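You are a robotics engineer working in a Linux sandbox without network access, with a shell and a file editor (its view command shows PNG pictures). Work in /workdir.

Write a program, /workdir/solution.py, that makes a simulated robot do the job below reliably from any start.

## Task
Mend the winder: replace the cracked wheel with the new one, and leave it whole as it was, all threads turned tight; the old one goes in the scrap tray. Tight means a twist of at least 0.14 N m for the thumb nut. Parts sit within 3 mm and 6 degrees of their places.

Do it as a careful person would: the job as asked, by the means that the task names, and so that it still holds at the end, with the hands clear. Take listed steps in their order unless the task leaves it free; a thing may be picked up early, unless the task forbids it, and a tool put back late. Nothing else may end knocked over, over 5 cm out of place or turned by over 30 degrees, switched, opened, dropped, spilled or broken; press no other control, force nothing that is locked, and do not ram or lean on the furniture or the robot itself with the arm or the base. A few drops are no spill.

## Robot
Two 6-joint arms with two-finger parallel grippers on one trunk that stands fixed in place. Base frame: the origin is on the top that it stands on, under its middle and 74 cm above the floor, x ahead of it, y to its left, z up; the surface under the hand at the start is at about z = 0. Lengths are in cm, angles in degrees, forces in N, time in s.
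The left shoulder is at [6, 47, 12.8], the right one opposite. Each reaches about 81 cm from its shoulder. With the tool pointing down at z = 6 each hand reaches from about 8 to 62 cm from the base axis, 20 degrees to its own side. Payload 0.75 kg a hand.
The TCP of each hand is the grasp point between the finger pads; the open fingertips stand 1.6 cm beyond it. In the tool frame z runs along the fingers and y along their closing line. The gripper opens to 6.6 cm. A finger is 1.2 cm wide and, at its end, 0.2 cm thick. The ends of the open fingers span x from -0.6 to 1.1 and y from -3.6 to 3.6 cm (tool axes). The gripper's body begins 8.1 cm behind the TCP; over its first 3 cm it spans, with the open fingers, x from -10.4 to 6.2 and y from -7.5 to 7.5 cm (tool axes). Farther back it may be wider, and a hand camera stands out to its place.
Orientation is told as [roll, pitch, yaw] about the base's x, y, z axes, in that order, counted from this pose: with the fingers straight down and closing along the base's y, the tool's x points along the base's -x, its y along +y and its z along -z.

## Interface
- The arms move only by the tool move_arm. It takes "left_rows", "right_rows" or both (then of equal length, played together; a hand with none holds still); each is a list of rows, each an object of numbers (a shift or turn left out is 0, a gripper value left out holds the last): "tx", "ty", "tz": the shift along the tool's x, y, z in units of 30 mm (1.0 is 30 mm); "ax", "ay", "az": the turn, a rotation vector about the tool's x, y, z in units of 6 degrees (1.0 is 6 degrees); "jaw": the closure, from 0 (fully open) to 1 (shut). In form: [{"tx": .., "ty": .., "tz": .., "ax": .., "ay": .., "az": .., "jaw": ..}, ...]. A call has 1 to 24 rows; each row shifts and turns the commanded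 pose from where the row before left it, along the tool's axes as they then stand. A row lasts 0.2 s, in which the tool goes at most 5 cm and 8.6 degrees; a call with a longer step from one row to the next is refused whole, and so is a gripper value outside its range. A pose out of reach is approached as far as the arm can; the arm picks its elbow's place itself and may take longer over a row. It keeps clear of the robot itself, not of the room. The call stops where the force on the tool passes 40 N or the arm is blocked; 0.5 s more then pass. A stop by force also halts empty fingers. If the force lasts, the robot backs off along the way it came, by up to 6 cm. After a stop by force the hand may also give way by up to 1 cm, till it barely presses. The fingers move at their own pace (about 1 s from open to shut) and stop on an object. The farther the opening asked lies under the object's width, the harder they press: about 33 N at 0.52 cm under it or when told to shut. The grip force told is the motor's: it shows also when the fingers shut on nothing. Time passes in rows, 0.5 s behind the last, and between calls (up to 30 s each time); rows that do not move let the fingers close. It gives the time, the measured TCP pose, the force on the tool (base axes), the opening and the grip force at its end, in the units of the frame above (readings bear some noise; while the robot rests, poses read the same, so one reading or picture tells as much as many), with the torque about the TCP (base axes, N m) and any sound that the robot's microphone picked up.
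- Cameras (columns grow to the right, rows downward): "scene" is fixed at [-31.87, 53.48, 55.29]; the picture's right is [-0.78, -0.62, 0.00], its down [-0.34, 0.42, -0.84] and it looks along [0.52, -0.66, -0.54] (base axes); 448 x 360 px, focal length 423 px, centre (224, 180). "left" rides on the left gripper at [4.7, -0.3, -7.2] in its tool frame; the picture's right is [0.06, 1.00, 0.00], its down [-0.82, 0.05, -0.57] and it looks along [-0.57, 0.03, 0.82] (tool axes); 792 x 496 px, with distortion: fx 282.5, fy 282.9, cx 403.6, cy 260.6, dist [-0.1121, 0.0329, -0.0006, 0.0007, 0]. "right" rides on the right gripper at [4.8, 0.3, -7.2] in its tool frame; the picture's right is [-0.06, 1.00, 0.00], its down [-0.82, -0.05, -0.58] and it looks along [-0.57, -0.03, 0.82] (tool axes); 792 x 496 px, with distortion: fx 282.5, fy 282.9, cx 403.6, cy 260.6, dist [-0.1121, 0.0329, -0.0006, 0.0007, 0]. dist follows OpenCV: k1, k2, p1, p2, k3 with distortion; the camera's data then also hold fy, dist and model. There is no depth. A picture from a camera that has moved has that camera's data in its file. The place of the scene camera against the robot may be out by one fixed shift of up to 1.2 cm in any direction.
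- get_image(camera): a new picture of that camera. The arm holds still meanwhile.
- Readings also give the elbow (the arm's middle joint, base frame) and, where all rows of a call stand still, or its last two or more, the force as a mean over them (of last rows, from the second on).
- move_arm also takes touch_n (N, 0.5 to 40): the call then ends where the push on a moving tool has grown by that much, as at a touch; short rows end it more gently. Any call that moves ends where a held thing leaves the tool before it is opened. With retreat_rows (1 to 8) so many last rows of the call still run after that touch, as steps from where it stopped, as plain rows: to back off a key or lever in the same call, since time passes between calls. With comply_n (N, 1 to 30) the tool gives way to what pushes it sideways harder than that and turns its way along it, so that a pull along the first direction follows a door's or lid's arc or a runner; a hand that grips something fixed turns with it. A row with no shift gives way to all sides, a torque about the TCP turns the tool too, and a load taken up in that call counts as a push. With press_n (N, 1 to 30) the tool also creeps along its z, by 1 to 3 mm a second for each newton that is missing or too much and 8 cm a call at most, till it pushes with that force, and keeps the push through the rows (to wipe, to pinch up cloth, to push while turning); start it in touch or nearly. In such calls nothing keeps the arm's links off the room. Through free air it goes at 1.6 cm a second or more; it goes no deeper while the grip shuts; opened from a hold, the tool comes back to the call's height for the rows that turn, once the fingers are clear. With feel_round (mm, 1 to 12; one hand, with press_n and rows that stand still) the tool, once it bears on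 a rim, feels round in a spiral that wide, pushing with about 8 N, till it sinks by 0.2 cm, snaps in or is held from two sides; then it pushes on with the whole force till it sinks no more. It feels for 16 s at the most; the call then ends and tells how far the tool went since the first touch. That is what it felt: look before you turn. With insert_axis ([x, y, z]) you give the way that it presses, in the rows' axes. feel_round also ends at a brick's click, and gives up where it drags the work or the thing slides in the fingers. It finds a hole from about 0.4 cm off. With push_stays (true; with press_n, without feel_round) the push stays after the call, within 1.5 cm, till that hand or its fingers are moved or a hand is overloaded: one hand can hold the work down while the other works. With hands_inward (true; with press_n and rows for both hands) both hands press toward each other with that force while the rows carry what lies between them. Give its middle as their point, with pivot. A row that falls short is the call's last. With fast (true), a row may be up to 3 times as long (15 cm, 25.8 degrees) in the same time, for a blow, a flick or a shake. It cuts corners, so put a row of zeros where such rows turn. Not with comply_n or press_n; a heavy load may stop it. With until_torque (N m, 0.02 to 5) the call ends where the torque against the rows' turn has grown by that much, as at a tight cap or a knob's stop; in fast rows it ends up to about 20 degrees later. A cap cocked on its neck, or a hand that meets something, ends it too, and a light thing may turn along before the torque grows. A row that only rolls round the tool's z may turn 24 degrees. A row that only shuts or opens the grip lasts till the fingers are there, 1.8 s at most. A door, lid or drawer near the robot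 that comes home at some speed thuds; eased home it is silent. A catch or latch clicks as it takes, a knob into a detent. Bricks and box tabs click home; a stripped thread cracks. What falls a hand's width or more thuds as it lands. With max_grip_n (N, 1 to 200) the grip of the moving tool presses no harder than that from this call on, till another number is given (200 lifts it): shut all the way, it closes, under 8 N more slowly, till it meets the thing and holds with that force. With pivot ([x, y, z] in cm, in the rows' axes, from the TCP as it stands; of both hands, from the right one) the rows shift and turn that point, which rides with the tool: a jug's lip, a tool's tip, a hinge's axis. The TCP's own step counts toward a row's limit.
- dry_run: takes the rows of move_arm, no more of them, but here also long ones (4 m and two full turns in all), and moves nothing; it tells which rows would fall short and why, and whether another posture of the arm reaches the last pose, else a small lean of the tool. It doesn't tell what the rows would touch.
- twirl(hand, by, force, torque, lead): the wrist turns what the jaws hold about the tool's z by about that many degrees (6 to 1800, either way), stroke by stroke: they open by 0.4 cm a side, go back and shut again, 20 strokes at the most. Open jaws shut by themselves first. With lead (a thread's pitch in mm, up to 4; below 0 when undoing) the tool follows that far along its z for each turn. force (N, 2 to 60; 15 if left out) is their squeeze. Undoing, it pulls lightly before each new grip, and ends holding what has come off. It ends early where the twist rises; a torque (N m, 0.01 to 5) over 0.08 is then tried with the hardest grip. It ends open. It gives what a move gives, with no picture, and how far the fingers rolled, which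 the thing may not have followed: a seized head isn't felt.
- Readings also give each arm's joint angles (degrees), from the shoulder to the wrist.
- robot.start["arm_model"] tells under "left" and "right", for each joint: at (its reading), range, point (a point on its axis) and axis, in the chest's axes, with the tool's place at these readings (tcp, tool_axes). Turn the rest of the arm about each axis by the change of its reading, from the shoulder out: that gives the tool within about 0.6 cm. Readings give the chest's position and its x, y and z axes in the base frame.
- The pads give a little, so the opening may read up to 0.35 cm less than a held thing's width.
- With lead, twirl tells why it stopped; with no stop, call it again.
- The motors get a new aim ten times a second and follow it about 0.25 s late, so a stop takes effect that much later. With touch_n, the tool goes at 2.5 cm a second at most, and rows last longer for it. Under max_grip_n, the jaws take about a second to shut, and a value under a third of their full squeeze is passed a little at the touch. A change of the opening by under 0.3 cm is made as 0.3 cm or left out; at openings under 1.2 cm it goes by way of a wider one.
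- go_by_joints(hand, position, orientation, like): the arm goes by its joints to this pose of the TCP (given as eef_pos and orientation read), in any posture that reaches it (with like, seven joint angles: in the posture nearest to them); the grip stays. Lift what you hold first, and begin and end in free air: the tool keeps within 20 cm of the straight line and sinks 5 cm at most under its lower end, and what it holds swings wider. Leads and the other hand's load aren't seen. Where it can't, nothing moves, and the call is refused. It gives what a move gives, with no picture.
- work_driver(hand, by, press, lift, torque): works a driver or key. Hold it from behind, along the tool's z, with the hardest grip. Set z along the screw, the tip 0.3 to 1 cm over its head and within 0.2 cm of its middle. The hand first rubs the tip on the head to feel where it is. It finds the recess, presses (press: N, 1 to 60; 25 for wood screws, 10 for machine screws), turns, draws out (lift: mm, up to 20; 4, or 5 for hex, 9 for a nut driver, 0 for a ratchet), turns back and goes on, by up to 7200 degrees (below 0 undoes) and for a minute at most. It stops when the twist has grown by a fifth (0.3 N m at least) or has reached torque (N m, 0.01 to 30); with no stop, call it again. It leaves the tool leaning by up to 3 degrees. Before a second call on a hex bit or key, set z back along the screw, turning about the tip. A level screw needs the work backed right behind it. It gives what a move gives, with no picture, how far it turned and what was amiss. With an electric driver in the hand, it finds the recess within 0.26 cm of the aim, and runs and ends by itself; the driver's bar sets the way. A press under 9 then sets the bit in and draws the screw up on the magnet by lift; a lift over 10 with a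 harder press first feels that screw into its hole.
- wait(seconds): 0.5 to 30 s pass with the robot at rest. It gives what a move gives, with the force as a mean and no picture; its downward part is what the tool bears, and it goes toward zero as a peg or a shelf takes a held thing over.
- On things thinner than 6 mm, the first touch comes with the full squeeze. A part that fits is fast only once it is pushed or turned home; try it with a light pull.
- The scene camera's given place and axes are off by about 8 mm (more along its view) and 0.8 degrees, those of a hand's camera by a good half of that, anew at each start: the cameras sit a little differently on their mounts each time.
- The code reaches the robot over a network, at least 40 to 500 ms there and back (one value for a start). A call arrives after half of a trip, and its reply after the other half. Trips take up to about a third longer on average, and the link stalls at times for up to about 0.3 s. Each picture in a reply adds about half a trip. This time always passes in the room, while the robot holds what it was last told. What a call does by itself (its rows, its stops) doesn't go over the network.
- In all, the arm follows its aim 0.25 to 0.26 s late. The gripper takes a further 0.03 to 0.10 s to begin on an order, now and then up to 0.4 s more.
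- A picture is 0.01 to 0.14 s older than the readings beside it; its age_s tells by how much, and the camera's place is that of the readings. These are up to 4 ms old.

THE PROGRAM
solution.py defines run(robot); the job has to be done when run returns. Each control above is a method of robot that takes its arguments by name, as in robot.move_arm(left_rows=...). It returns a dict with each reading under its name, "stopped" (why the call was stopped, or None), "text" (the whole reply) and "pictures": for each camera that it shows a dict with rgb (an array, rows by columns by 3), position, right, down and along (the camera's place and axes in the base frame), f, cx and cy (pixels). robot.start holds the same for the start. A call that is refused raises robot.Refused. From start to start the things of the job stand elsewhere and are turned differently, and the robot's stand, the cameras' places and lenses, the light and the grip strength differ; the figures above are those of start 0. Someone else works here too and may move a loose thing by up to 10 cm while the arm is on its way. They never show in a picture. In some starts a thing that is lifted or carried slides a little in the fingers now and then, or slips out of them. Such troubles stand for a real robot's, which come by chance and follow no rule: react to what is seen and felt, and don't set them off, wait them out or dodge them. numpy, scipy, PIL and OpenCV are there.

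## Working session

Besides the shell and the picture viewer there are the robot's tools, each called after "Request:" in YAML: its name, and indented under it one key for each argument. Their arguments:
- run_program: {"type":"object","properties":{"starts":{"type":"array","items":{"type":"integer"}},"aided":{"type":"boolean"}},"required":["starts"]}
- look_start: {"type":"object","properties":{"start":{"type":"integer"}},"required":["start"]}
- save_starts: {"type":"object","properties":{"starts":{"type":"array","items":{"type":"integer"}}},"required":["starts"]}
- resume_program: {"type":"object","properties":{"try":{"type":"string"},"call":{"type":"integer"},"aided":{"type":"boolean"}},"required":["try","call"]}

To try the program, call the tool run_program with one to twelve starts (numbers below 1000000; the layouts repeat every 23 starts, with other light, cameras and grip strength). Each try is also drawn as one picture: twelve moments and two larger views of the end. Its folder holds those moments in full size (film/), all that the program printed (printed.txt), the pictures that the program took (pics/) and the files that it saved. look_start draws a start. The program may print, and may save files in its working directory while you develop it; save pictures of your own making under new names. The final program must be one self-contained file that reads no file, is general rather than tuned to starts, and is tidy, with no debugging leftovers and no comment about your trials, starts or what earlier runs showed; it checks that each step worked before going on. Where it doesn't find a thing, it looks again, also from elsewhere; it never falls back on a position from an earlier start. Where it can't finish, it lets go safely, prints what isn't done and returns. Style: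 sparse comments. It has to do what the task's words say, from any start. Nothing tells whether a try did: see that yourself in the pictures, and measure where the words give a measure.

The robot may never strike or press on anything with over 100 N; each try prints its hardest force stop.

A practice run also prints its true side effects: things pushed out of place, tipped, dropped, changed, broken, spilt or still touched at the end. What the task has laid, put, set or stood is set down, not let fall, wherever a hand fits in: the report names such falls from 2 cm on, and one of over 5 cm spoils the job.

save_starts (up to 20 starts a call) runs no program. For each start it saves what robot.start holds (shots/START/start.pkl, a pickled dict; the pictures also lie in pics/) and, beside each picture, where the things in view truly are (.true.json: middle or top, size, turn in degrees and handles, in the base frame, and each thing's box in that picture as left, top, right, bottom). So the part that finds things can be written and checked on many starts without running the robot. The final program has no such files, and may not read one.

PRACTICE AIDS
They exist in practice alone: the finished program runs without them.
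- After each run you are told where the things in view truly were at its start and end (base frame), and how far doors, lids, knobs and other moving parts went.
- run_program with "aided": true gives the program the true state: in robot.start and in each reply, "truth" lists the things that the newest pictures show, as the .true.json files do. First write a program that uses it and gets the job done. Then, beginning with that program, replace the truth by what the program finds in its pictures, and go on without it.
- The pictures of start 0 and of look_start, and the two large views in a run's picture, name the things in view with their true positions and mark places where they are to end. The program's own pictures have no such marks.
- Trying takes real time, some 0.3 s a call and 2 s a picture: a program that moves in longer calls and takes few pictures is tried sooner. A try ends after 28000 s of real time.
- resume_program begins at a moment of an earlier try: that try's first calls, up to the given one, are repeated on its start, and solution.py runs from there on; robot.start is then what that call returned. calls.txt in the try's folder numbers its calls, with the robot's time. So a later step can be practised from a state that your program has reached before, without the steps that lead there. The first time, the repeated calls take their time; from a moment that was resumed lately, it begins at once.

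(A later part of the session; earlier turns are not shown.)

```bash
cd /workdir && ls src dev && wc -l src/*.py && cat dev/mk.sh dev/res.py dev/hook.py
```

```text
dev:
ba0.py
base0.py
base1.py
cal_f.py
cal_k.py
cal_p.py
cal_w.py
cams.pkl
cl.sh
drop.py
e1.py
e2.py
e3.py
e4.py
e5.py
e6.py
e7.py
e8.py
endyaw.py
f1.py
f2.py
f3.py
f4.py
flip.py
flip2.py
hook.py
lay.py
lay2.py
lay3.py
ld.py
lg.sh
lib.py
lib2.py
life.py
ls15.py
mk.sh
mont.py
mounts.pkl
nutdata.py
nutlog.py
ov.py
ppar.pkl
pull.py
q1.py
q2.py
q3.py
res.py
s1.py
show.py
side.py
slips.py
spring.py
stat.py
stiff.py
sub.py
t1.py
t2.py
t3.py
t4.py
t5.py
t6.py
t7.py
tmpw.py
track.py
tw.py
wobs.pkl
x_dry.py

src:
a_head.py
b_edges.py
c_shapes.py
d_arm.py
e_site.py
f_plan.py
g_eyes.py
h_job.py
   66 src/a_head.py
  298 src/b_edges.py
  138 src/c_shapes.py
  196 src/d_arm.py
  152 src/e_site.py
  182 src/f_plan.py
  113 src/g_eyes.py
  533 src/h_job.py
 1678 total
#!/bin/bash
cd /workdir; cat src/*.py dev/hook.py "$@" > solution.py; python -m py_compile solution.py


# ---- dev: resume with the nut and crank off the winder
_run = run
def run(robot):
    st = _pk.load(open('/workdir/shots/0/start.pkl', 'rb')) if False else None
    log('keys', list(robot.start.keys()))
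    if 'arm_model' not in robot.start: robot.start['arm_model'] = _MODEL
    robot.start['pictures'] = {s: robot.get_image(camera=s)['pictures'][s] for s in ('left', 'right')}
    _run(robot)
def _mend(s):
    for a in s.arms: a.jaws(6.6); a.lift(max(0, 14 - a.T[2, 3]))
    for p in (s.nut, s.crank): s.eyes.mounted.pop(p, None); p.seen = False
    s.robot.start['pictures'] = {k: s.robot.get_image(camera=k)['pictures'][k] for k in ('left', 'right')}
    s.survey(); s.crank.T = flat(*_AT)
    for k in range(4):
        try:
            if not s.crank.seen: s.find(s.crank)
            s.take_off(s.crank); log('DONE', _tr('crank')); break
        except Miss as e: log('FAILED', e); s.recover()
Job.mend = _mend
_MODEL = {'left': {'at': [52.15, 20.61, 0.0, 53.51, 0.01, 107.24, 51.79], 'range': [[-175.0, 175.0], [-104.0, 70.0], [0.0, 0.0], [2.0, 178.0], [-175.0, 175.0], [-105.0, 126.0], [-175.0, 175.0]], 'point': [[6.0, 47.0, -4.8], [6.0, 47.0, 0.0], [6.0, 47.0, 0.0], [15.9, 34.26, 25.99], [27.7, 19.07, 31.46], [33.6, 11.47, 34.2], [33.45, 11.67, 23.73]], 'axis': [[0.0, 0.0, -1.0], [0.7897, 0.6136, 0.0], [0.0, 0.0, 0.0], [0.7897, 0.6136, 0.0], [-0.5901, 0.7595, -0.2737], [0.7897, 0.6135, -0.0001], [0.0147, -0.0187, 0.9997]], 'slides': [False, False, False, False, False, False, False], 'tcp': [33.32, 11.85, 14.23], 'tool_axes': [[-0.9999, 0.0055, 0.014], [0.0058, 0.9998, 0.0186], [-0.0139, 0.0187, -0.9997]]}, 'right': {'at': [50.1, 6.37, 0.0, 74.78, 0.06, 100.04, 49.78], 'range': [[-175.0, 175.0], [-104.0, 70.0], [0.0, 0.0], [2.0, 178.0], [-175.0, 175.0], [-105.0, 126.0], [-175.0, 175.0]], 'point': [[6.0, -47.0, -4.8], [6.0, -47.0, 0.0], [6.0, -47.0, 0.0], [11.93, -39.91, 29.16], [24.61, -24.75, 32.23], [30.95, -17.17, 33.77], [30.8, -17.33, 23.3]], 'axis': [[0.0, 0.0, 1.0], [-0.7671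, 0.6415, 0.0], [0.0, 0.0, 0.0], [-0.7671, 0.6415, 0.0], [0.6339, 0.758, 0.1538], [-0.7672, 0.6414, 0.001], [-0.0141, -0.0152, -0.9998]], 'slides': [False, False, False, False, False, False, False], 'tcp': [30.67, -17.47, 13.8], 'tool_axes': [[-0.9999, -0.0048, 0.0134], [-0.005, 0.9999, -0.0152], [-0.0133, -0.0152, -0.9998]]}}


# ---- dev hooks
import pickle as _pk, time as _time
_LOG = open('log.txt', 'w')
np.set_printoptions(suppress=True, linewidth=220, precision=2)
def log(*a): print(*a, file=_LOG, flush=True)
_N = [0]; _TR = {}; _T = [0]; _DEPTH = [0]
def _ori(T): return Rotation.from_matrix(T[:3, :3] @ DOWN).as_euler('xyz', degrees=True).round(1)
def _po(T): return f"{T[:3, 3].round(2)} {Rotation.from_matrix(T[:3, :3]).as_euler('xyz', degrees=True).round(1)}"
def _notes(r): return [l for l in r['text'].split('\n') if l and not l.startswith(('left_', 'right_', 'chest', 't:')) and 'joints allow' not in l]
_read = Arm.read
def _rd(s, r):
    _read(s, r); _T[0] = r['t']
    log(f"      [{r['t']:.0f}] {s.side[0]}", s.T[:3, 3].round(2), _ori(s.T), 'F', s.force, 'Mz', s.torque[2], 'op', s.opening, s.squeeze, (r['stopped'] or '')[:70], *([n[:90] for n in _notes(r) if not r['stopped']] if r['t'] else []))
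Arm.read = _rd
def _look(s):
    r = s.robot.get_image(camera=s.side); pic = r['pictures'][s.side]
    view = View(pic, s.T @ s.mount); mask_fingers(view, s.T, s.opening); _N[0] += 1; view.arm, view.q = s, s.q
    _TR.clear(); _TR.update({t['name']: t for t in r.get('truth') or [] if 'centre' in t})
    j = _JOB[0]
    _pk.dump(dict(pic=pic, T=s.T, mount=s.mount, opening=s.opening, q=s.q, offset=s.offset, side=s.side, truth=r.get('truth'), t=s.reply['t'],
                  W=j.site.W, bare=j.site.bare, leaflet=j.site.leaflet, cov=j.site.cov, wood={a.side: w for a, w in j.site.wood.items()}, arms=[(a.q, a.offset, a.mount, a.room) for a in j.arms], seen=[p.name for p in j.eyes.things if p.seen], held=s.held and s.held.name, hold=s.hold, mounted={p.name: T for p, T in j.eyes.mounted.items()}, parts={p.name: p.T for p in j.eyes.things}), open(f'v{_N[0]:03d}.pkl', 'wb'))
    log('    look', _N[0], s.side); view.n = _N[0]
    return view
Arm.look = _look
_JOB = [None]; _init = Job.__init__
def _in(s, robot): _JOB[0] = s; _init(s, robot)
Job.__init__ = _in
_bf = best_fit; _LAST = [None]
def best_fit(*a, **k):
    f = _bf(*a, **k); _LAST[0] = f; _FITS.append(f'{f.support:.2f}/{f.count:.0f}'); return f
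_FITS = []
def _true(name):
    t = _TR.get(name)
    if not t: return None
    if name == 'bobbin winder': return flat(*t['centre'][:2], 0, t['yaw']) @ flat(-3)
    T = flat(*t['centre'][:2], t['foot_top_z'][0], t['yaw'])
    return T @ flat(.55) if name == 'crank' else T
def _tr(name):
    T, W = _true(name), _true('bobbin winder')
    if T is None: return ''
    if W is not None and apart(T, W) < 3: T = inv(W) @ T; return f"TRUEw {T[:3, 3].round(2)} yaw {yaw_of(T):.0f} tilt {_TR[name]['tilt']}"
    return f"TRUE {T[:3, 3].round(2)} yaw {yaw_of(T):.0f} tilt {_TR[name]['tilt']}"
def _rel(j, T):
    L = inv(j.site.W) @ T
    return 'w' + _po(L) if norm(L[:2, 3]) < 3 else _po(T)
def _wrap(cls, name, after=None, level=1):
    f = getattr(cls, name)
    def g(s, *a, **k):
        args = ' '.join(getattr(x, 'name', None) or getattr(x, 'side', None) or (f'{x:.1f}' if isinstance(x, (int, float)) else '') for x in a)
        if not after: log(' ' * level + f'{name.upper()} {args} t={_T[0]:.0f}')
        del _FITS[:]
        try: r = f(s, *a, **k)
        except Miss as e:
            if not hasattr(e, 'told'): e.told = 1; log('!! MISS in', name, ':', e, *_FITS)
            raise
        if after: log(' ' * level + name, args, *_FITS, after(s, r, *a))
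        return r
    setattr(cls, name, g)
for _n in 'survey find find_winder take_off throw_out put_on screw_on inspect let_go recover'.split(): _wrap(Job, _n, level=0)
for _n in 'turn_over close_in take carry set_down mount offer release'.split(): _wrap(Job, _n)
_wrap(Job, 'stroke', lambda s, r, arm, lean, start, *a: f'done {r} turned {arm.heading(arm.T, arm.T[:3, :3]) - start:.0f} Mz {arm.torque[2]}', 2)
_wrap(Job, 'lower', lambda s, r, arm, T, *a: f'touched {r} dz {arm.T[2, 3] - T[2, 3]:.2f} ' + (_rel(s, arm.T @ arm.hold) if arm.held else ''), 2)
_wrap(Eyes, 'winder', lambda s, r, v: f"{r} {s.site.W is not None and np.r_[s.site.W[:2, 3], yaw_of(s.site.W)].round(2)} {deg(v.arm.offset).round(1)} " + (f"TRUE {_true('bobbin winder')[:2, 3].round(2)} {_TR['bobbin winder']['yaw']}" if 'bobbin winder' in _TR else ''), 3)
for _n in ('refit', 'search'): _wrap(Eyes, _n, lambda s, r, v, p, *a: f"{r} {_rel(s, p.T) if r else ''} {_tr(p.name)}", 3)
_wrap(Eyes, 'in_hand', lambda s, r, v: f"hold {v.arm.hold[:3, 3].round(2)} {_ori(v.arm.hold)} at {_rel(s, v.arm.T @ v.arm.hold)} {_tr(v.arm.held.name)}", 3)
_pg, _ps = plan_grip, plan_strokes
def plan_grip(site, part, T, *a):
    t = _time.process_time(); arm, G = _pg(site, part, T, *a); log('  plan', part.name, part.handle.frame[:3, 3], arm and (arm.side, _ori(T @ G)), f'{_time.process_time() - t:.1f}s'); return arm, G
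def plan_strokes(site, nut):
    t = _time.process_time(); r = _ps(site, nut); log('  strokes', r[0].side, np.round(r[1:]), f'{_time.process_time() - t:.1f}s'); return r
_fl = Site.find_leaflet
def _fl2(s, views):
    r = _fl(s, views); log('  leaflet', round(r, 2), s.leaflet is not None and _po(s.leaflet), 'rooms', [float(a.room) for a in s.arms]); _pk.dump(s.bare, open('bare.pkl', 'wb'))
Site.find_leaflet = _fl2
_wrap(Job, 'comes_up', lambda s, r, arm, drag: f'{r} drag {drag}', 2)
```

```bash
cd /workdir && cat src/h_job.py
```

```text
# ---------------------------------------------------------------- the job

PITCH = 0.125
SHORT_TURN = 30
SNUG, TIGHT = 0.06, 0.18
LIGHT_GRIP, CARRYING_GRIP, HARD_GRIP = 15, 25, 200
TIPPING = (44, -32)
TRIES = 7
LOOKOUTS = [(16, 0), (13, 22), (13, -22), (27, 33), (27, -33), (5, 28), (5, -28), (26, 12), (26, -12)]


class Job:
    def __init__(self, robot):
        self.robot = robot
        self.arms = [Arm(robot, 'left'), Arm(robot, 'right')]
        self.site = Site(self.arms)
        hub, knurl = Handle((0, 0, 2.1), 2.72, [0]), Handle((0, 0, 0.4), 2.72, [0], pad=0)
        boss = Handle((0, 0, 0.25), 2.53, [end + turn for end in (0, 180) for turn in (0, -12, 12, -24, 24)])
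        knob = Handle((-5.34, 0, 1.9), 1.4)
        plate = [Handle((0, 0, 0.2), 4.13, (90, -90))] + [Handle((0, y, 0.2), 5.0, (0, 180)) for y in (-3.9, 3.9)]
        self.nut = Part('thumb nut', [nut_shape(), nut_shape(0.3)], 1.4, 0, [knurl], 6.3, rest=7.0)
        self.crank = Part('crank', [crank_shape(), flank_shape()], 6.2, 360, [boss, knob], 5.3)
        self.bridge = Part('bearing bridge', [bridge_shape()], 6.7, 180, plate, 3.6, entry=5.3)
        self.old = Part('cracked wheel', [wheel_shape(ANY, BRASS)], 4.2, 0, [hub], 1.8)
        self.new = Part('new wheel', [wheel_shape(DARK, STEEL)], 4.2, 0, [hub], 1.8)
        self.tray = Part('scrap tray', [tray_shape()], 8.8, 90)
        self.eyes = Eyes(self.site, [self.nut, self.crank, self.bridge, self.old, self.new, self.tray])
        for part in (self.old, self.bridge, self.crank, self.nut):
            self.eyes.mounted[part], part.seen = flat(z=part.seat), True
        self.busy, self.aside, self.tight, self.checked = None, set(), False, False

    # ---- moving about

    def go(self, arm, poses, **options):
        done = arm.follow(poses, **options)
        self.check_hold(arm)
        ensure(done, f'the {arm.side} arm was stopped: {arm.reply["stopped"] or "out of reach"}')

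    def check_hold(self, arm):
        part = arm.held
        if part and (arm.opening < part.handle.width - 0.7 or arm.squeeze < 3):
            part.T, part.seen, arm.held = arm.T @ arm.hold, False, None
            raise Miss(f'the {part.name} slipped out')

    def rise(self, arm):
        top = self.site.aloft(arm.T, arm.hull())
        if top[2, 3] > arm.T[2, 3] + 0.8:
            self.go(arm, arm.route(arm.T, top, 1.0 if arm.held else 1.5))

    def travel(self, arm, goal):
        """Go to goal, or to straight above it if it is low."""
        if self.busy not in (None, arm):
            self.rest(self.busy)
        self.busy = arm
        self.rise(arm)
        self.go(arm, plan_path(self.site, arm, arm.T, self.site.aloft(goal, arm.hull())))

    def rest(self, arm):
        self.travel(arm, hand((27, 35 * arm.sign, 24), 0, 10))
        self.busy = None

    def lower(self, arm, T, floor, newtons):
        """Go down toward T till the tool is borne. A touch above the height floor counts only if it stays."""
        for _ in range(5):
            before = arm.T[2, 3]
            done = arm.move(T, 0.4, free=False, touch_n=newtons)
            self.check_hold(arm)
            if done or arm.T[2, 3] < floor or arm.T[2, 3] > before - 0.2:
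                break
        return not done

    # ---- looking

    def survey(self):
        site, views = self.site, []
        for arm in self.arms:
            calibrated = arm.calibrate(self.robot.start['pictures'][arm.side])
            self.rest(arm)
            if not calibrated:
                arm.calibrate(self.robot.get_image(camera=arm.side)['pictures'][arm.side])
            views.append(arm.look())
        for arm in self.arms:
            self.travel(arm, hand((20, 20 * arm.sign, 25), 0, 22))
            views.append(arm.look())
            views.append(self.find_winder(arm))
        for view in views:
            view.C = view.arm.camera(view.q)
        for view in views[3::2]:
            site.learn_wood(view)
        for view in views[::-1]:
            site.map_table(view)
        site.find_walls()
        site.find_leaflet([views[k] for k in (0, 1, 2, 4)])
        for part in (self.new, self.tray):
            any(self.eyes.search(view, part, (14, 24 * view.arm.sign), 22, False) for view in views[2::2] + views[:2])
        site.chart(self.eyes.outlines())

    def find_winder(self, arm):
        x, y = (16, 2 * arm.sign) if self.site.W is None else self.site.W[:2, 3]
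        for dx, dy in ((0, 0), (0, 8), (6, 4), (-4, 10), (8, 14)):
            T = lookout(self.site, arm, (x + dx, y + dy * arm.sign))
            if T is not None:
                self.travel(arm, T)
                view = arm.look()
                if self.eyes.winder(view):
                    return view
        raise Miss('the winder is not found')

    def look_over(self, point):
        """Bring a camera over the point; gives its arm, or None if it can't get there."""
        arm = self.busy if self.busy and abs(point[1]) < 6 else self.arms[int(point[1] < 0)]
        T = lookout(self.site, arm, point)
        if T is not None:
            self.travel(arm, T)
            return arm
        return None

    def find(self, part):
        last = (16, 0) if part.T is None else tuple(part.T[:2, 3] + next(part.sidesteps))
        for point in sorted(LOOKOUTS + [last], key=lambda p: norm(np.subtract(p, last))):
            if arm := self.look_over(point):
                view = arm.look()
                if norm(point - self.site.W[:2, 3]) < 12:
                    self.eyes.winder(view)
                if self.eyes.search(view, part, point, 20):
                    return
        raise Miss(f'the {part.name} is not found')

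    def watch(self, arm, at_work=True):
        """Measure the held part and the winder."""
        view = arm.look()
        if arm.held:
            self.eyes.in_hand(view)
        if not self.eyes.winder(view):
            self.find_winder(arm)
            ensure(not at_work, 'the winder was not where it had been')
        return view

    def sight(self, arm, part):
        """Measure a thing's place; gives how far that is from where it was thought to be."""
        before = self.eyes.where(part)
        view = self.watch(arm) if part in self.eyes.mounted else arm.look()
        part.T = self.eyes.where(part)
        part.seen = self.eyes.refit(view, part) or self.eyes.search(view, part, part.T[:, 3], 12)
        ensure(part.seen, f'the {part.name} is not where it was')
        if part is self.crank and part not in self.eyes.mounted:
            part.upside_down |= tilt_of(part.T) < 60 and knob_is_under(view, part.T)
        return apart(before, part.T)

    # ---- picking and placing

    def parking(self, arm, part):
        self.site.chart(self.eyes.outlines(part))
        return self.site.parking(arm, part.footprint())

    def close_in(self, arm, part, G):
        """Bring the open fingers down round the part to the grip G; False if the part has moved."""
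        over = shifted(G, HOVER * part.handle.frame[:3, 2])
        self.travel(arm, self.eyes.where(part) @ over)
        arm.jaws(part.handle.gap)
        if self.sight(arm, part) > 1.5 or effort(self.site, arm, part.T @ G, part.hull(inv(G)), 0.5) == np.inf:
            return False
        self.go(arm, arm.route(arm.T, part.T @ over, 1.5))
        if self.sight(arm, part) > 1:
            return False
        T = part.T @ G
        arm.settle(part.T @ over, 0.1, 3)
        touched = self.lower(arm, T, T[2, 3] + 0.2, 10)
        short = arm.T[2, 3] - T[2, 3]
        ensure(short < 0.5, f'the fingers met something over the {part.name}')
        arm.settle(raised(T, max(short + 0.1, 0) if touched else 0), 0.1, 3)
        return True

    def shut(self, arm, part, newtons):
        arm.jaws(0, newtons)
        ensure(-0.45 < arm.opening - part.handle.width < 0.3, f'the fingers did not close on the {part.name}')

    def take(self, arm, part, gripped_at):
        hold = inv(gripped_at) @ self.eyes.where(part)
        arm.held, arm.hold = part, shifted(hold, (0, -apply(hold @ part.handle.frame, 0.4 * UP)[1], 0))
        self.eyes.mounted.pop(part, None)
        self.aside.discard(part)
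        part.seen = False
        self.rise(arm)
        self.eyes.in_hand(arm.look())

    def choose_grip(self, part, goals):
        """An arm and a grip, and whether they suit one of goals(arm) or only a move to a better place."""
        solids, part.T = [] if part in self.eyes.mounted else self.eyes.solids(part), self.eyes.where(part)
        options = [(part.handles[0], goals)] + [(handle, lambda arm: self.parking(arm, part)) for handle in part.handles]
        if tilt_of(part.T) > 60:
            side = np.sign(part.T[2, 1])
            options = [(Handle((0, 0.5 * side, 0.5), 1.0, (0, 180), roll=-90 * side), lambda arm: [(0, part.T)])]
        for part.handle, places in options:
            arm, G = plan_grip(self.site, part, part.T, places, solids)
            if arm:
                return arm, G, places is goals
        part.seen = False
        raise Miss(f'no arm can take the {part.name}')

    def pick(self, part, goals):
        for _ in range(5):
            arm, G, direct = self.choose_grip(part, goals)
            if not self.close_in(arm, part, G):
                continue
            if part is self.crank and (part.upside_down or tilt_of(part.T) > 60):
                self.push_over(arm, part)
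                continue
            self.shut(arm, part, CARRYING_GRIP)
            self.take(arm, part, arm.T)
            if direct:
                return arm
            self.park(arm)
        raise Miss(f'the {part.name} could not be picked up')

    def push_over(self, arm, part):
        """With the fingers astride the crank, topple it from its back onto its side, or from its side onto its underside."""
        across = arm.T[:3, 1] * (1, 1, 0)
        if part.upside_down:
            way = max((across, -across), key=lambda way: self.site.space(part.T[:3, 3] + 4 * way))
        else:
            way = -across * np.sign(across @ part.T[:3, 2])
        arm.move(shifted(arm.T, 4 * way), 0.5, free=False, touch_n=10)
        self.go(arm, arm.route(arm.T, raised(arm.T, 3.5), 1.0))
        part.upside_down = False
        self.find(part)

    def choose(self, arm, places):
        cost, place = easiest(self.site, arm, arm.held, inv(arm.hold), places, 0.5)
        ensure(cost < np.inf, f'the {arm.held.name} cannot be placed as it is held')
        return place

    def release(self, arm):
        part, T = arm.held, arm.T
        arm.jaws(part.handle.gap + 1)
        arm.held = None
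        self.eyes.note(part, T @ arm.hold)
        arm.settle(raised(T, 0.2), 0.2, 2)
        self.go(arm, arm.route(arm.T, raised(T, 3.5), 1.0))
        self.sight(arm, part)

    def set_down(self, arm, place):
        T = place @ inv(arm.hold)
        self.go(arm, arm.route(arm.T, raised(T, 4), 1.5))
        touched = self.lower(arm, raised(T, -1.5), T[2, 3] + 0.5, 6)
        ensure(touched and arm.T[2, 3] < T[2, 3] + 1.1, f'the {arm.held.name} found no clear place to lie on')
        self.release(arm)

    def carry(self, arm, place):
        self.travel(arm, place @ inv(arm.hold))
        view = arm.look()
        self.eyes.in_hand(view)
        self.eyes.map_table(view)

    def park(self, arm, places=None):
        part = arm.held
        for _ in range(4):
            place = self.choose(arm, places or self.parking(arm, part))
            self.carry(arm, place)
            if self.site.space(apply(place, part.footprint())).min() > 0.7:
                self.set_down(arm, self.choose(arm, [(0, place)]))
                return self.aside.add(part)
        raise Miss(f'there is no room for the {part.name}')

    def draw_near(self, arm, T):
        """Stop beside T, where the held part does not hide what lies under it."""
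        way = (arm.T[:3, 3] - T[:3, 3]) * (0.3, 1, 0)
        if norm(way) > 4:
            self.travel(arm, shifted(self.site.aloft(T, arm.hull(), 8), way * 10 / norm(way)))

    def tray_places(self, arm=None):
        return spins(flat(*self.tray.T[:2, 3], 0.4))

    def scrap(self, arm):
        for _ in range(3):
            self.draw_near(arm, self.choose(arm, self.tray_places()) @ inv(arm.hold))
            if self.sight(arm, self.tray) < 3:
                break
        place = self.choose(arm, self.tray_places())
        self.carry(arm, place)
        self.set_down(arm, place)

    def seats(self, part):
        return part.alike(self.site.W @ flat(z=part.rest))

    def offer(self, arm, over):
        """Hold the part at the pose over, in the winder's frame."""
        for _ in range(4):
            arm.settle(self.site.W @ over @ inv(arm.hold), 0.06, 4, arm.hold[:3, 3])
            self.watch(arm)
            if apart(self.site.W @ over, arm.T @ arm.hold) < 0.09:
                break

    def mount(self, arm):
        """Lower the held part over the axle, and let go once it is seen to be down."""
        part, site = arm.held, self.site
        seat, above = inv(site.W) @ self.choose(arm, self.seats(part)), part.entry + 0.5 - part.rest
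        self.draw_near(arm, site.W @ seat @ inv(arm.hold))
        self.watch(arm, False)
        self.travel(arm, site.W @ seat @ inv(arm.hold))
        self.watch(arm)
        for aside in ((0, 0), (0, 0), (0.12, 0), (-0.06, 0.1), (-0.06, -0.1)):
            if effort(site, arm, site.W @ seat @ inv(arm.hold), arm.hull(), 0.1) == np.inf:
                seat = inv(site.W) @ self.choose(arm, self.seats(part))
            self.offer(arm, flat(*aside, above) @ seat)
            T = site.W @ flat(*aside) @ seat @ inv(arm.hold)
            self.lower(arm, raised(T, -0.8), T[2, 3] + 0.2, 7)
            self.eyes.in_hand(arm.look())
            if -0.45 < (arm.T @ arm.hold)[2, 3] - part.rest < 0.28:
                return self.release(arm)
            self.go(arm, arm.route(arm.T, raised(site.W @ seat @ inv(arm.hold), above), 0.5))
        raise Miss(f'the {part.name} does not go on')

    # ---- the nut

    def turn_over(self, arm):
        """Stand the held nut on its other face: tip it onto its side, take a new grip and tip it again."""
        nut, site = self.nut, self.site
        grips = [raised(nut.handle.grip(0, lean), 0.2) for lean in TIPPING]

        def easiest_place(places, margin):
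            cost, T = min(((cost + sum(effort(site, arm, T @ G, FINGERTIPS, margin) for G in grips), T) for cost, T in places),
                          key=first, default=(np.inf, None))
            ensure(cost < np.inf, 'there is no room to turn the nut over')
            return T

        self.park(arm, spins(easiest_place(site.parking(arm, nut.footprint(), 40), 2.5)))
        yaw = yaw_of(easiest_place(spins(flat(*nut.T[:2, 3])), 1))
        ensure(self.close_in(arm, nut, flat(yaw=yaw - yaw_of(nut.T)) @ grips[0]), 'the nut has moved')
        centre, nut.seen = apply(inv(arm.T), nut.T[:3, 3] + 0.75 * UP), False
        for regrip in (True, False):
            self.shut(arm, nut, CARRYING_GRIP)
            self.rock(arm, hand(apply(arm.T, centre) * (1, 1, 0) + 2.6 * UP, yaw, TIPPING[1]) @ pose(p=-centre))
            self.lower(arm, raised(arm.T, -2.4), arm.T[2, 3] - 0.9, 6)
            arm.jaws(nut.handle.gap + 1)
            if regrip:
                spot, centre = apply(arm.T, centre), 0.7 * TIP
                self.rock(arm, hand(spot, yaw, TIPPING[0]) @ pose(p=-centre))
        self.go(arm, arm.route(arm.T, raised(arm.T, 3.5), 1.0))

    def rock(self, arm, T):
        """Lean over to T on a small arc."""
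        start, end = raised(arm.T, 1.5), raised(T, 1)
        self.go(arm, arm.route(arm.T, start, 1.0) + arm.route(start, end, 1.0))
        arm.settle(end, 0.15, 3)
        arm.settle(T, 0.15, 3)

    def nut_height(self):
        return self.eyes.mounted[self.nut][2, 3] if self.nut in self.eyes.mounted else np.inf

    def nut_pose(self, yaw, lean):
        return flat(*self.site.W[:2, 3], self.nut_height(), yaw) @ self.nut.handle.grip(0, lean)

    def swing(self, arm, lean, goal, **options):
        """Turn the hand about the axle to the yaw goal; False if the nut's twist stopped it."""
        yaw = arm.heading(arm.T, arm.T[:3, :3])
        if lean:
            yaws = np.linspace(yaw, goal, int(abs(goal - yaw) / 7) + 2)[1:]
            done = arm.follow([self.nut_pose(yaw, lean) for yaw in yaws], free=arm.squeeze < 3, **options)
        else:
            done = arm.roll(goal - yaw, **options)
        ensure(done or 'torque' in str(arm.reply['stopped']), 'the hand was stopped at the nut')
        return done

    def stroke(self, arm, lean, start, end, newtons, **options):
        """Take a new grip on the nut at the yaw start and turn it to end; False if its twist stopped the hand."""
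        nut = self.nut
        arm.jaws(nut.handle.gap)
        self.swing(arm, lean, start)
        self.sight(arm, nut)
        ensure(nut in self.eyes.mounted, 'the nut is not on the axle')
        ensure(apart(arm.T, self.nut_pose(start, lean)) < 1, 'the hand has caught on something')
        arm.settle(self.nut_pose(start, lean), 0.08, 3)
        self.shut(arm, nut, newtons)
        done = self.swing(arm, lean, end, **options)
        ensure(arm.opening > nut.handle.width - 0.45, 'the fingers came off the nut')
        return done

    def reach_nut(self, arm, lean, yaw):
        ensure(self.close_in(arm, self.nut, inv(self.eyes.where(self.nut)) @ self.nut_pose(yaw, lean)), 'the nut has moved')

    def comes_up(self, arm, drag):
        """Pull lightly at the held nut; drag is the force that a free lift shows."""
        T = arm.T
        for newtons in (3.5, 5.5):
            arm.lift(0.8, free=False)
            if arm.force[2] < drag - newtons:
                arm.move(T, free=False)
                return False
        return True

    def unscrew(self):
        nut, self.tight = self.nut, False
        arm, lean, start, end = plan_strokes(self.site, nut)
        self.reach_nut(arm, lean, end)
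        arm.lift(0.8)
        drag, free = arm.force[2], False
        for _ in range(int(9 * 360 / (end - start)) + 12):
            if not free:
                self.stroke(arm, lean, start, start + SHORT_TURN, HARD_GRIP)
            free = self.stroke(arm, lean, start, end, LIGHT_GRIP, until_torque=SNUG)
            T, height = arm.T, self.nut_height() + PITCH * (end - start) / 360
            if free and height > nut.rest - 0.05 and self.comes_up(arm, drag):
                self.shut(arm, nut, CARRYING_GRIP)
                self.take(arm, nut, T)
                return arm
        raise Miss('the nut does not come off')

    def screw_on(self, nut):
        arm, lean, end, start = plan_strokes(self.site, nut)
        self.reach_nut(arm, lean, start)
        for _ in range(int(9 * 360 / (start - end)) + 12):
            if not (self.stroke(arm, lean, start, end, LIGHT_GRIP, until_torque=SNUG)
                    or self.stroke(arm, lean, start, start - SHORT_TURN, HARD_GRIP, until_torque=TIGHT)):
                break
        else:
            raise Miss('the nut does not get tight')
        binds = self.nut_height() > nut.seat + 0.4
        if not binds:
            # After a stop on torque the hand springs back a little, so the last stroke runs through.
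            self.tight = self.stroke(arm, lean, start, start - SHORT_TURN, HARD_GRIP)
        arm.jaws(nut.handle.gap)
        self.go(arm, arm.route(arm.T, raised(arm.T, 3.5), 1.0))
        if binds:
            print('The nut binds above its seat; taking it off again.')
            self.take_off(nut)

    # ---- the steps

    def scrapped(self, part):
        return part not in self.eyes.mounted and abs(apply(inv(self.tray.T), part.T[:3, 3])).max() < 2.6

    def seated(self, part):
        if part not in self.eyes.mounted:
            return False
        T = self.eyes.mounted[part]
        if part is self.nut:
            return self.tight
        return norm(T[:3, 3] - UP * part.seat) < 0.3 and tilt_of(T) < 5 and not (part.period and abs(wrap(yaw_of(T), part.period)) > 5)

    def take_off(self, part):
        if part is self.nut and part in self.eyes.mounted:
            self.park(self.unscrew())
        else:
            self.park(self.pick(part, lambda arm: self.parking(arm, part)))

    def throw_out(self, part):
        self.scrap(self.pick(part, self.tray_places))

    def put_on(self, part):
        arm = self.pick(part, lambda arm: self.seats(part))
        (self.turn_over if part.upside_down else self.mount)(arm)

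    def inspect(self, part):
        """Look once more at what may have shifted since it was placed."""
        self.find_winder(self.busy)
        self.sight(self.busy, self.crank)
        if arm := self.look_over(self.tray.T[:2, 3]):
            self.sight(arm, self.tray)
            self.sight(arm, part)
        self.checked = True

    def let_go(self, arm):
        """Put the held part down on free table by feel alone."""
        part = arm.held
        for _, place in self.parking(arm, part):
            T = shifted(arm.T, place[:3, 3] - (arm.T @ arm.hold)[:3, 3])
            if effort(self.site, arm, raised(T, 1), arm.hull(), 0.2) < np.inf:
                self.travel(arm, T)
                break
        self.lower(arm, raised(arm.T, -apply(arm.T, arm.hull())[:, 2].min() - 1.5), 0, 6)
        part.T, arm.held = arm.T @ arm.hold, None

    def recover(self):
        """Back to empty hands, clear of everything."""
        for arm in self.arms:
            for put_down in (self.park, self.park, self.let_go, self.let_go):
                try:
                    if arm.held:
                        put_down(arm)
                    if arm is self.busy:
                        arm.jaws(min(max(arm.opening + 1, 4.2), OPEN))
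                        self.rise(arm)
                    break
                except (Miss, self.robot.Refused) as trouble:
                    print('While clearing up:', trouble)

    def next_step(self):
        """What is to be done next, and with which part; None once the job is done."""
        stack = [self.new, self.bridge, self.crank, self.nut]
        for part in stack[::-1] + [self.old]:
            if not part.seen and part.T is not None:
                return self.find, part
        sound = 0 if self.old in self.eyes.mounted else [self.seated(part) for part in stack + [self.tray]].index(False)
        for part in stack[:sound:-1]:
            if part not in self.aside:
                return self.take_off, part
        for part in (self.tray, self.new):
            if not part.seen:
                return self.find, part
        if not self.scrapped(self.old):
            return self.throw_out, self.old
        if sound == len(stack):
            return None if self.checked else (self.inspect, self.old)
        part = stack[sound]
        return (self.screw_on if part is self.nut and self.nut_height() < part.rest + 0.4 else self.put_on), part

    def mend(self):
        self.survey()
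        tries = Counter()
        while step := self.next_step():
            (action, part), self.checked = step, False
            tries[step] += 1
            ensure(tries[step] <= TRIES, f'the {part.name} could not be brought to its place')
            try:
                action(part)
            except (Miss, self.robot.Refused) as trouble:
                print('Trying again:', trouble)
                self.busy.mishaps.append(self.busy.T)
                self.recover()
        self.rest(self.busy)


def run(robot):
    job = Job(robot)
    try:
        job.mend()
        print('The winder is mended and the cracked wheel is in the scrap tray.')
    except (Miss, robot.Refused) as trouble:
        print('Not done:', trouble)
        job.recover()
```

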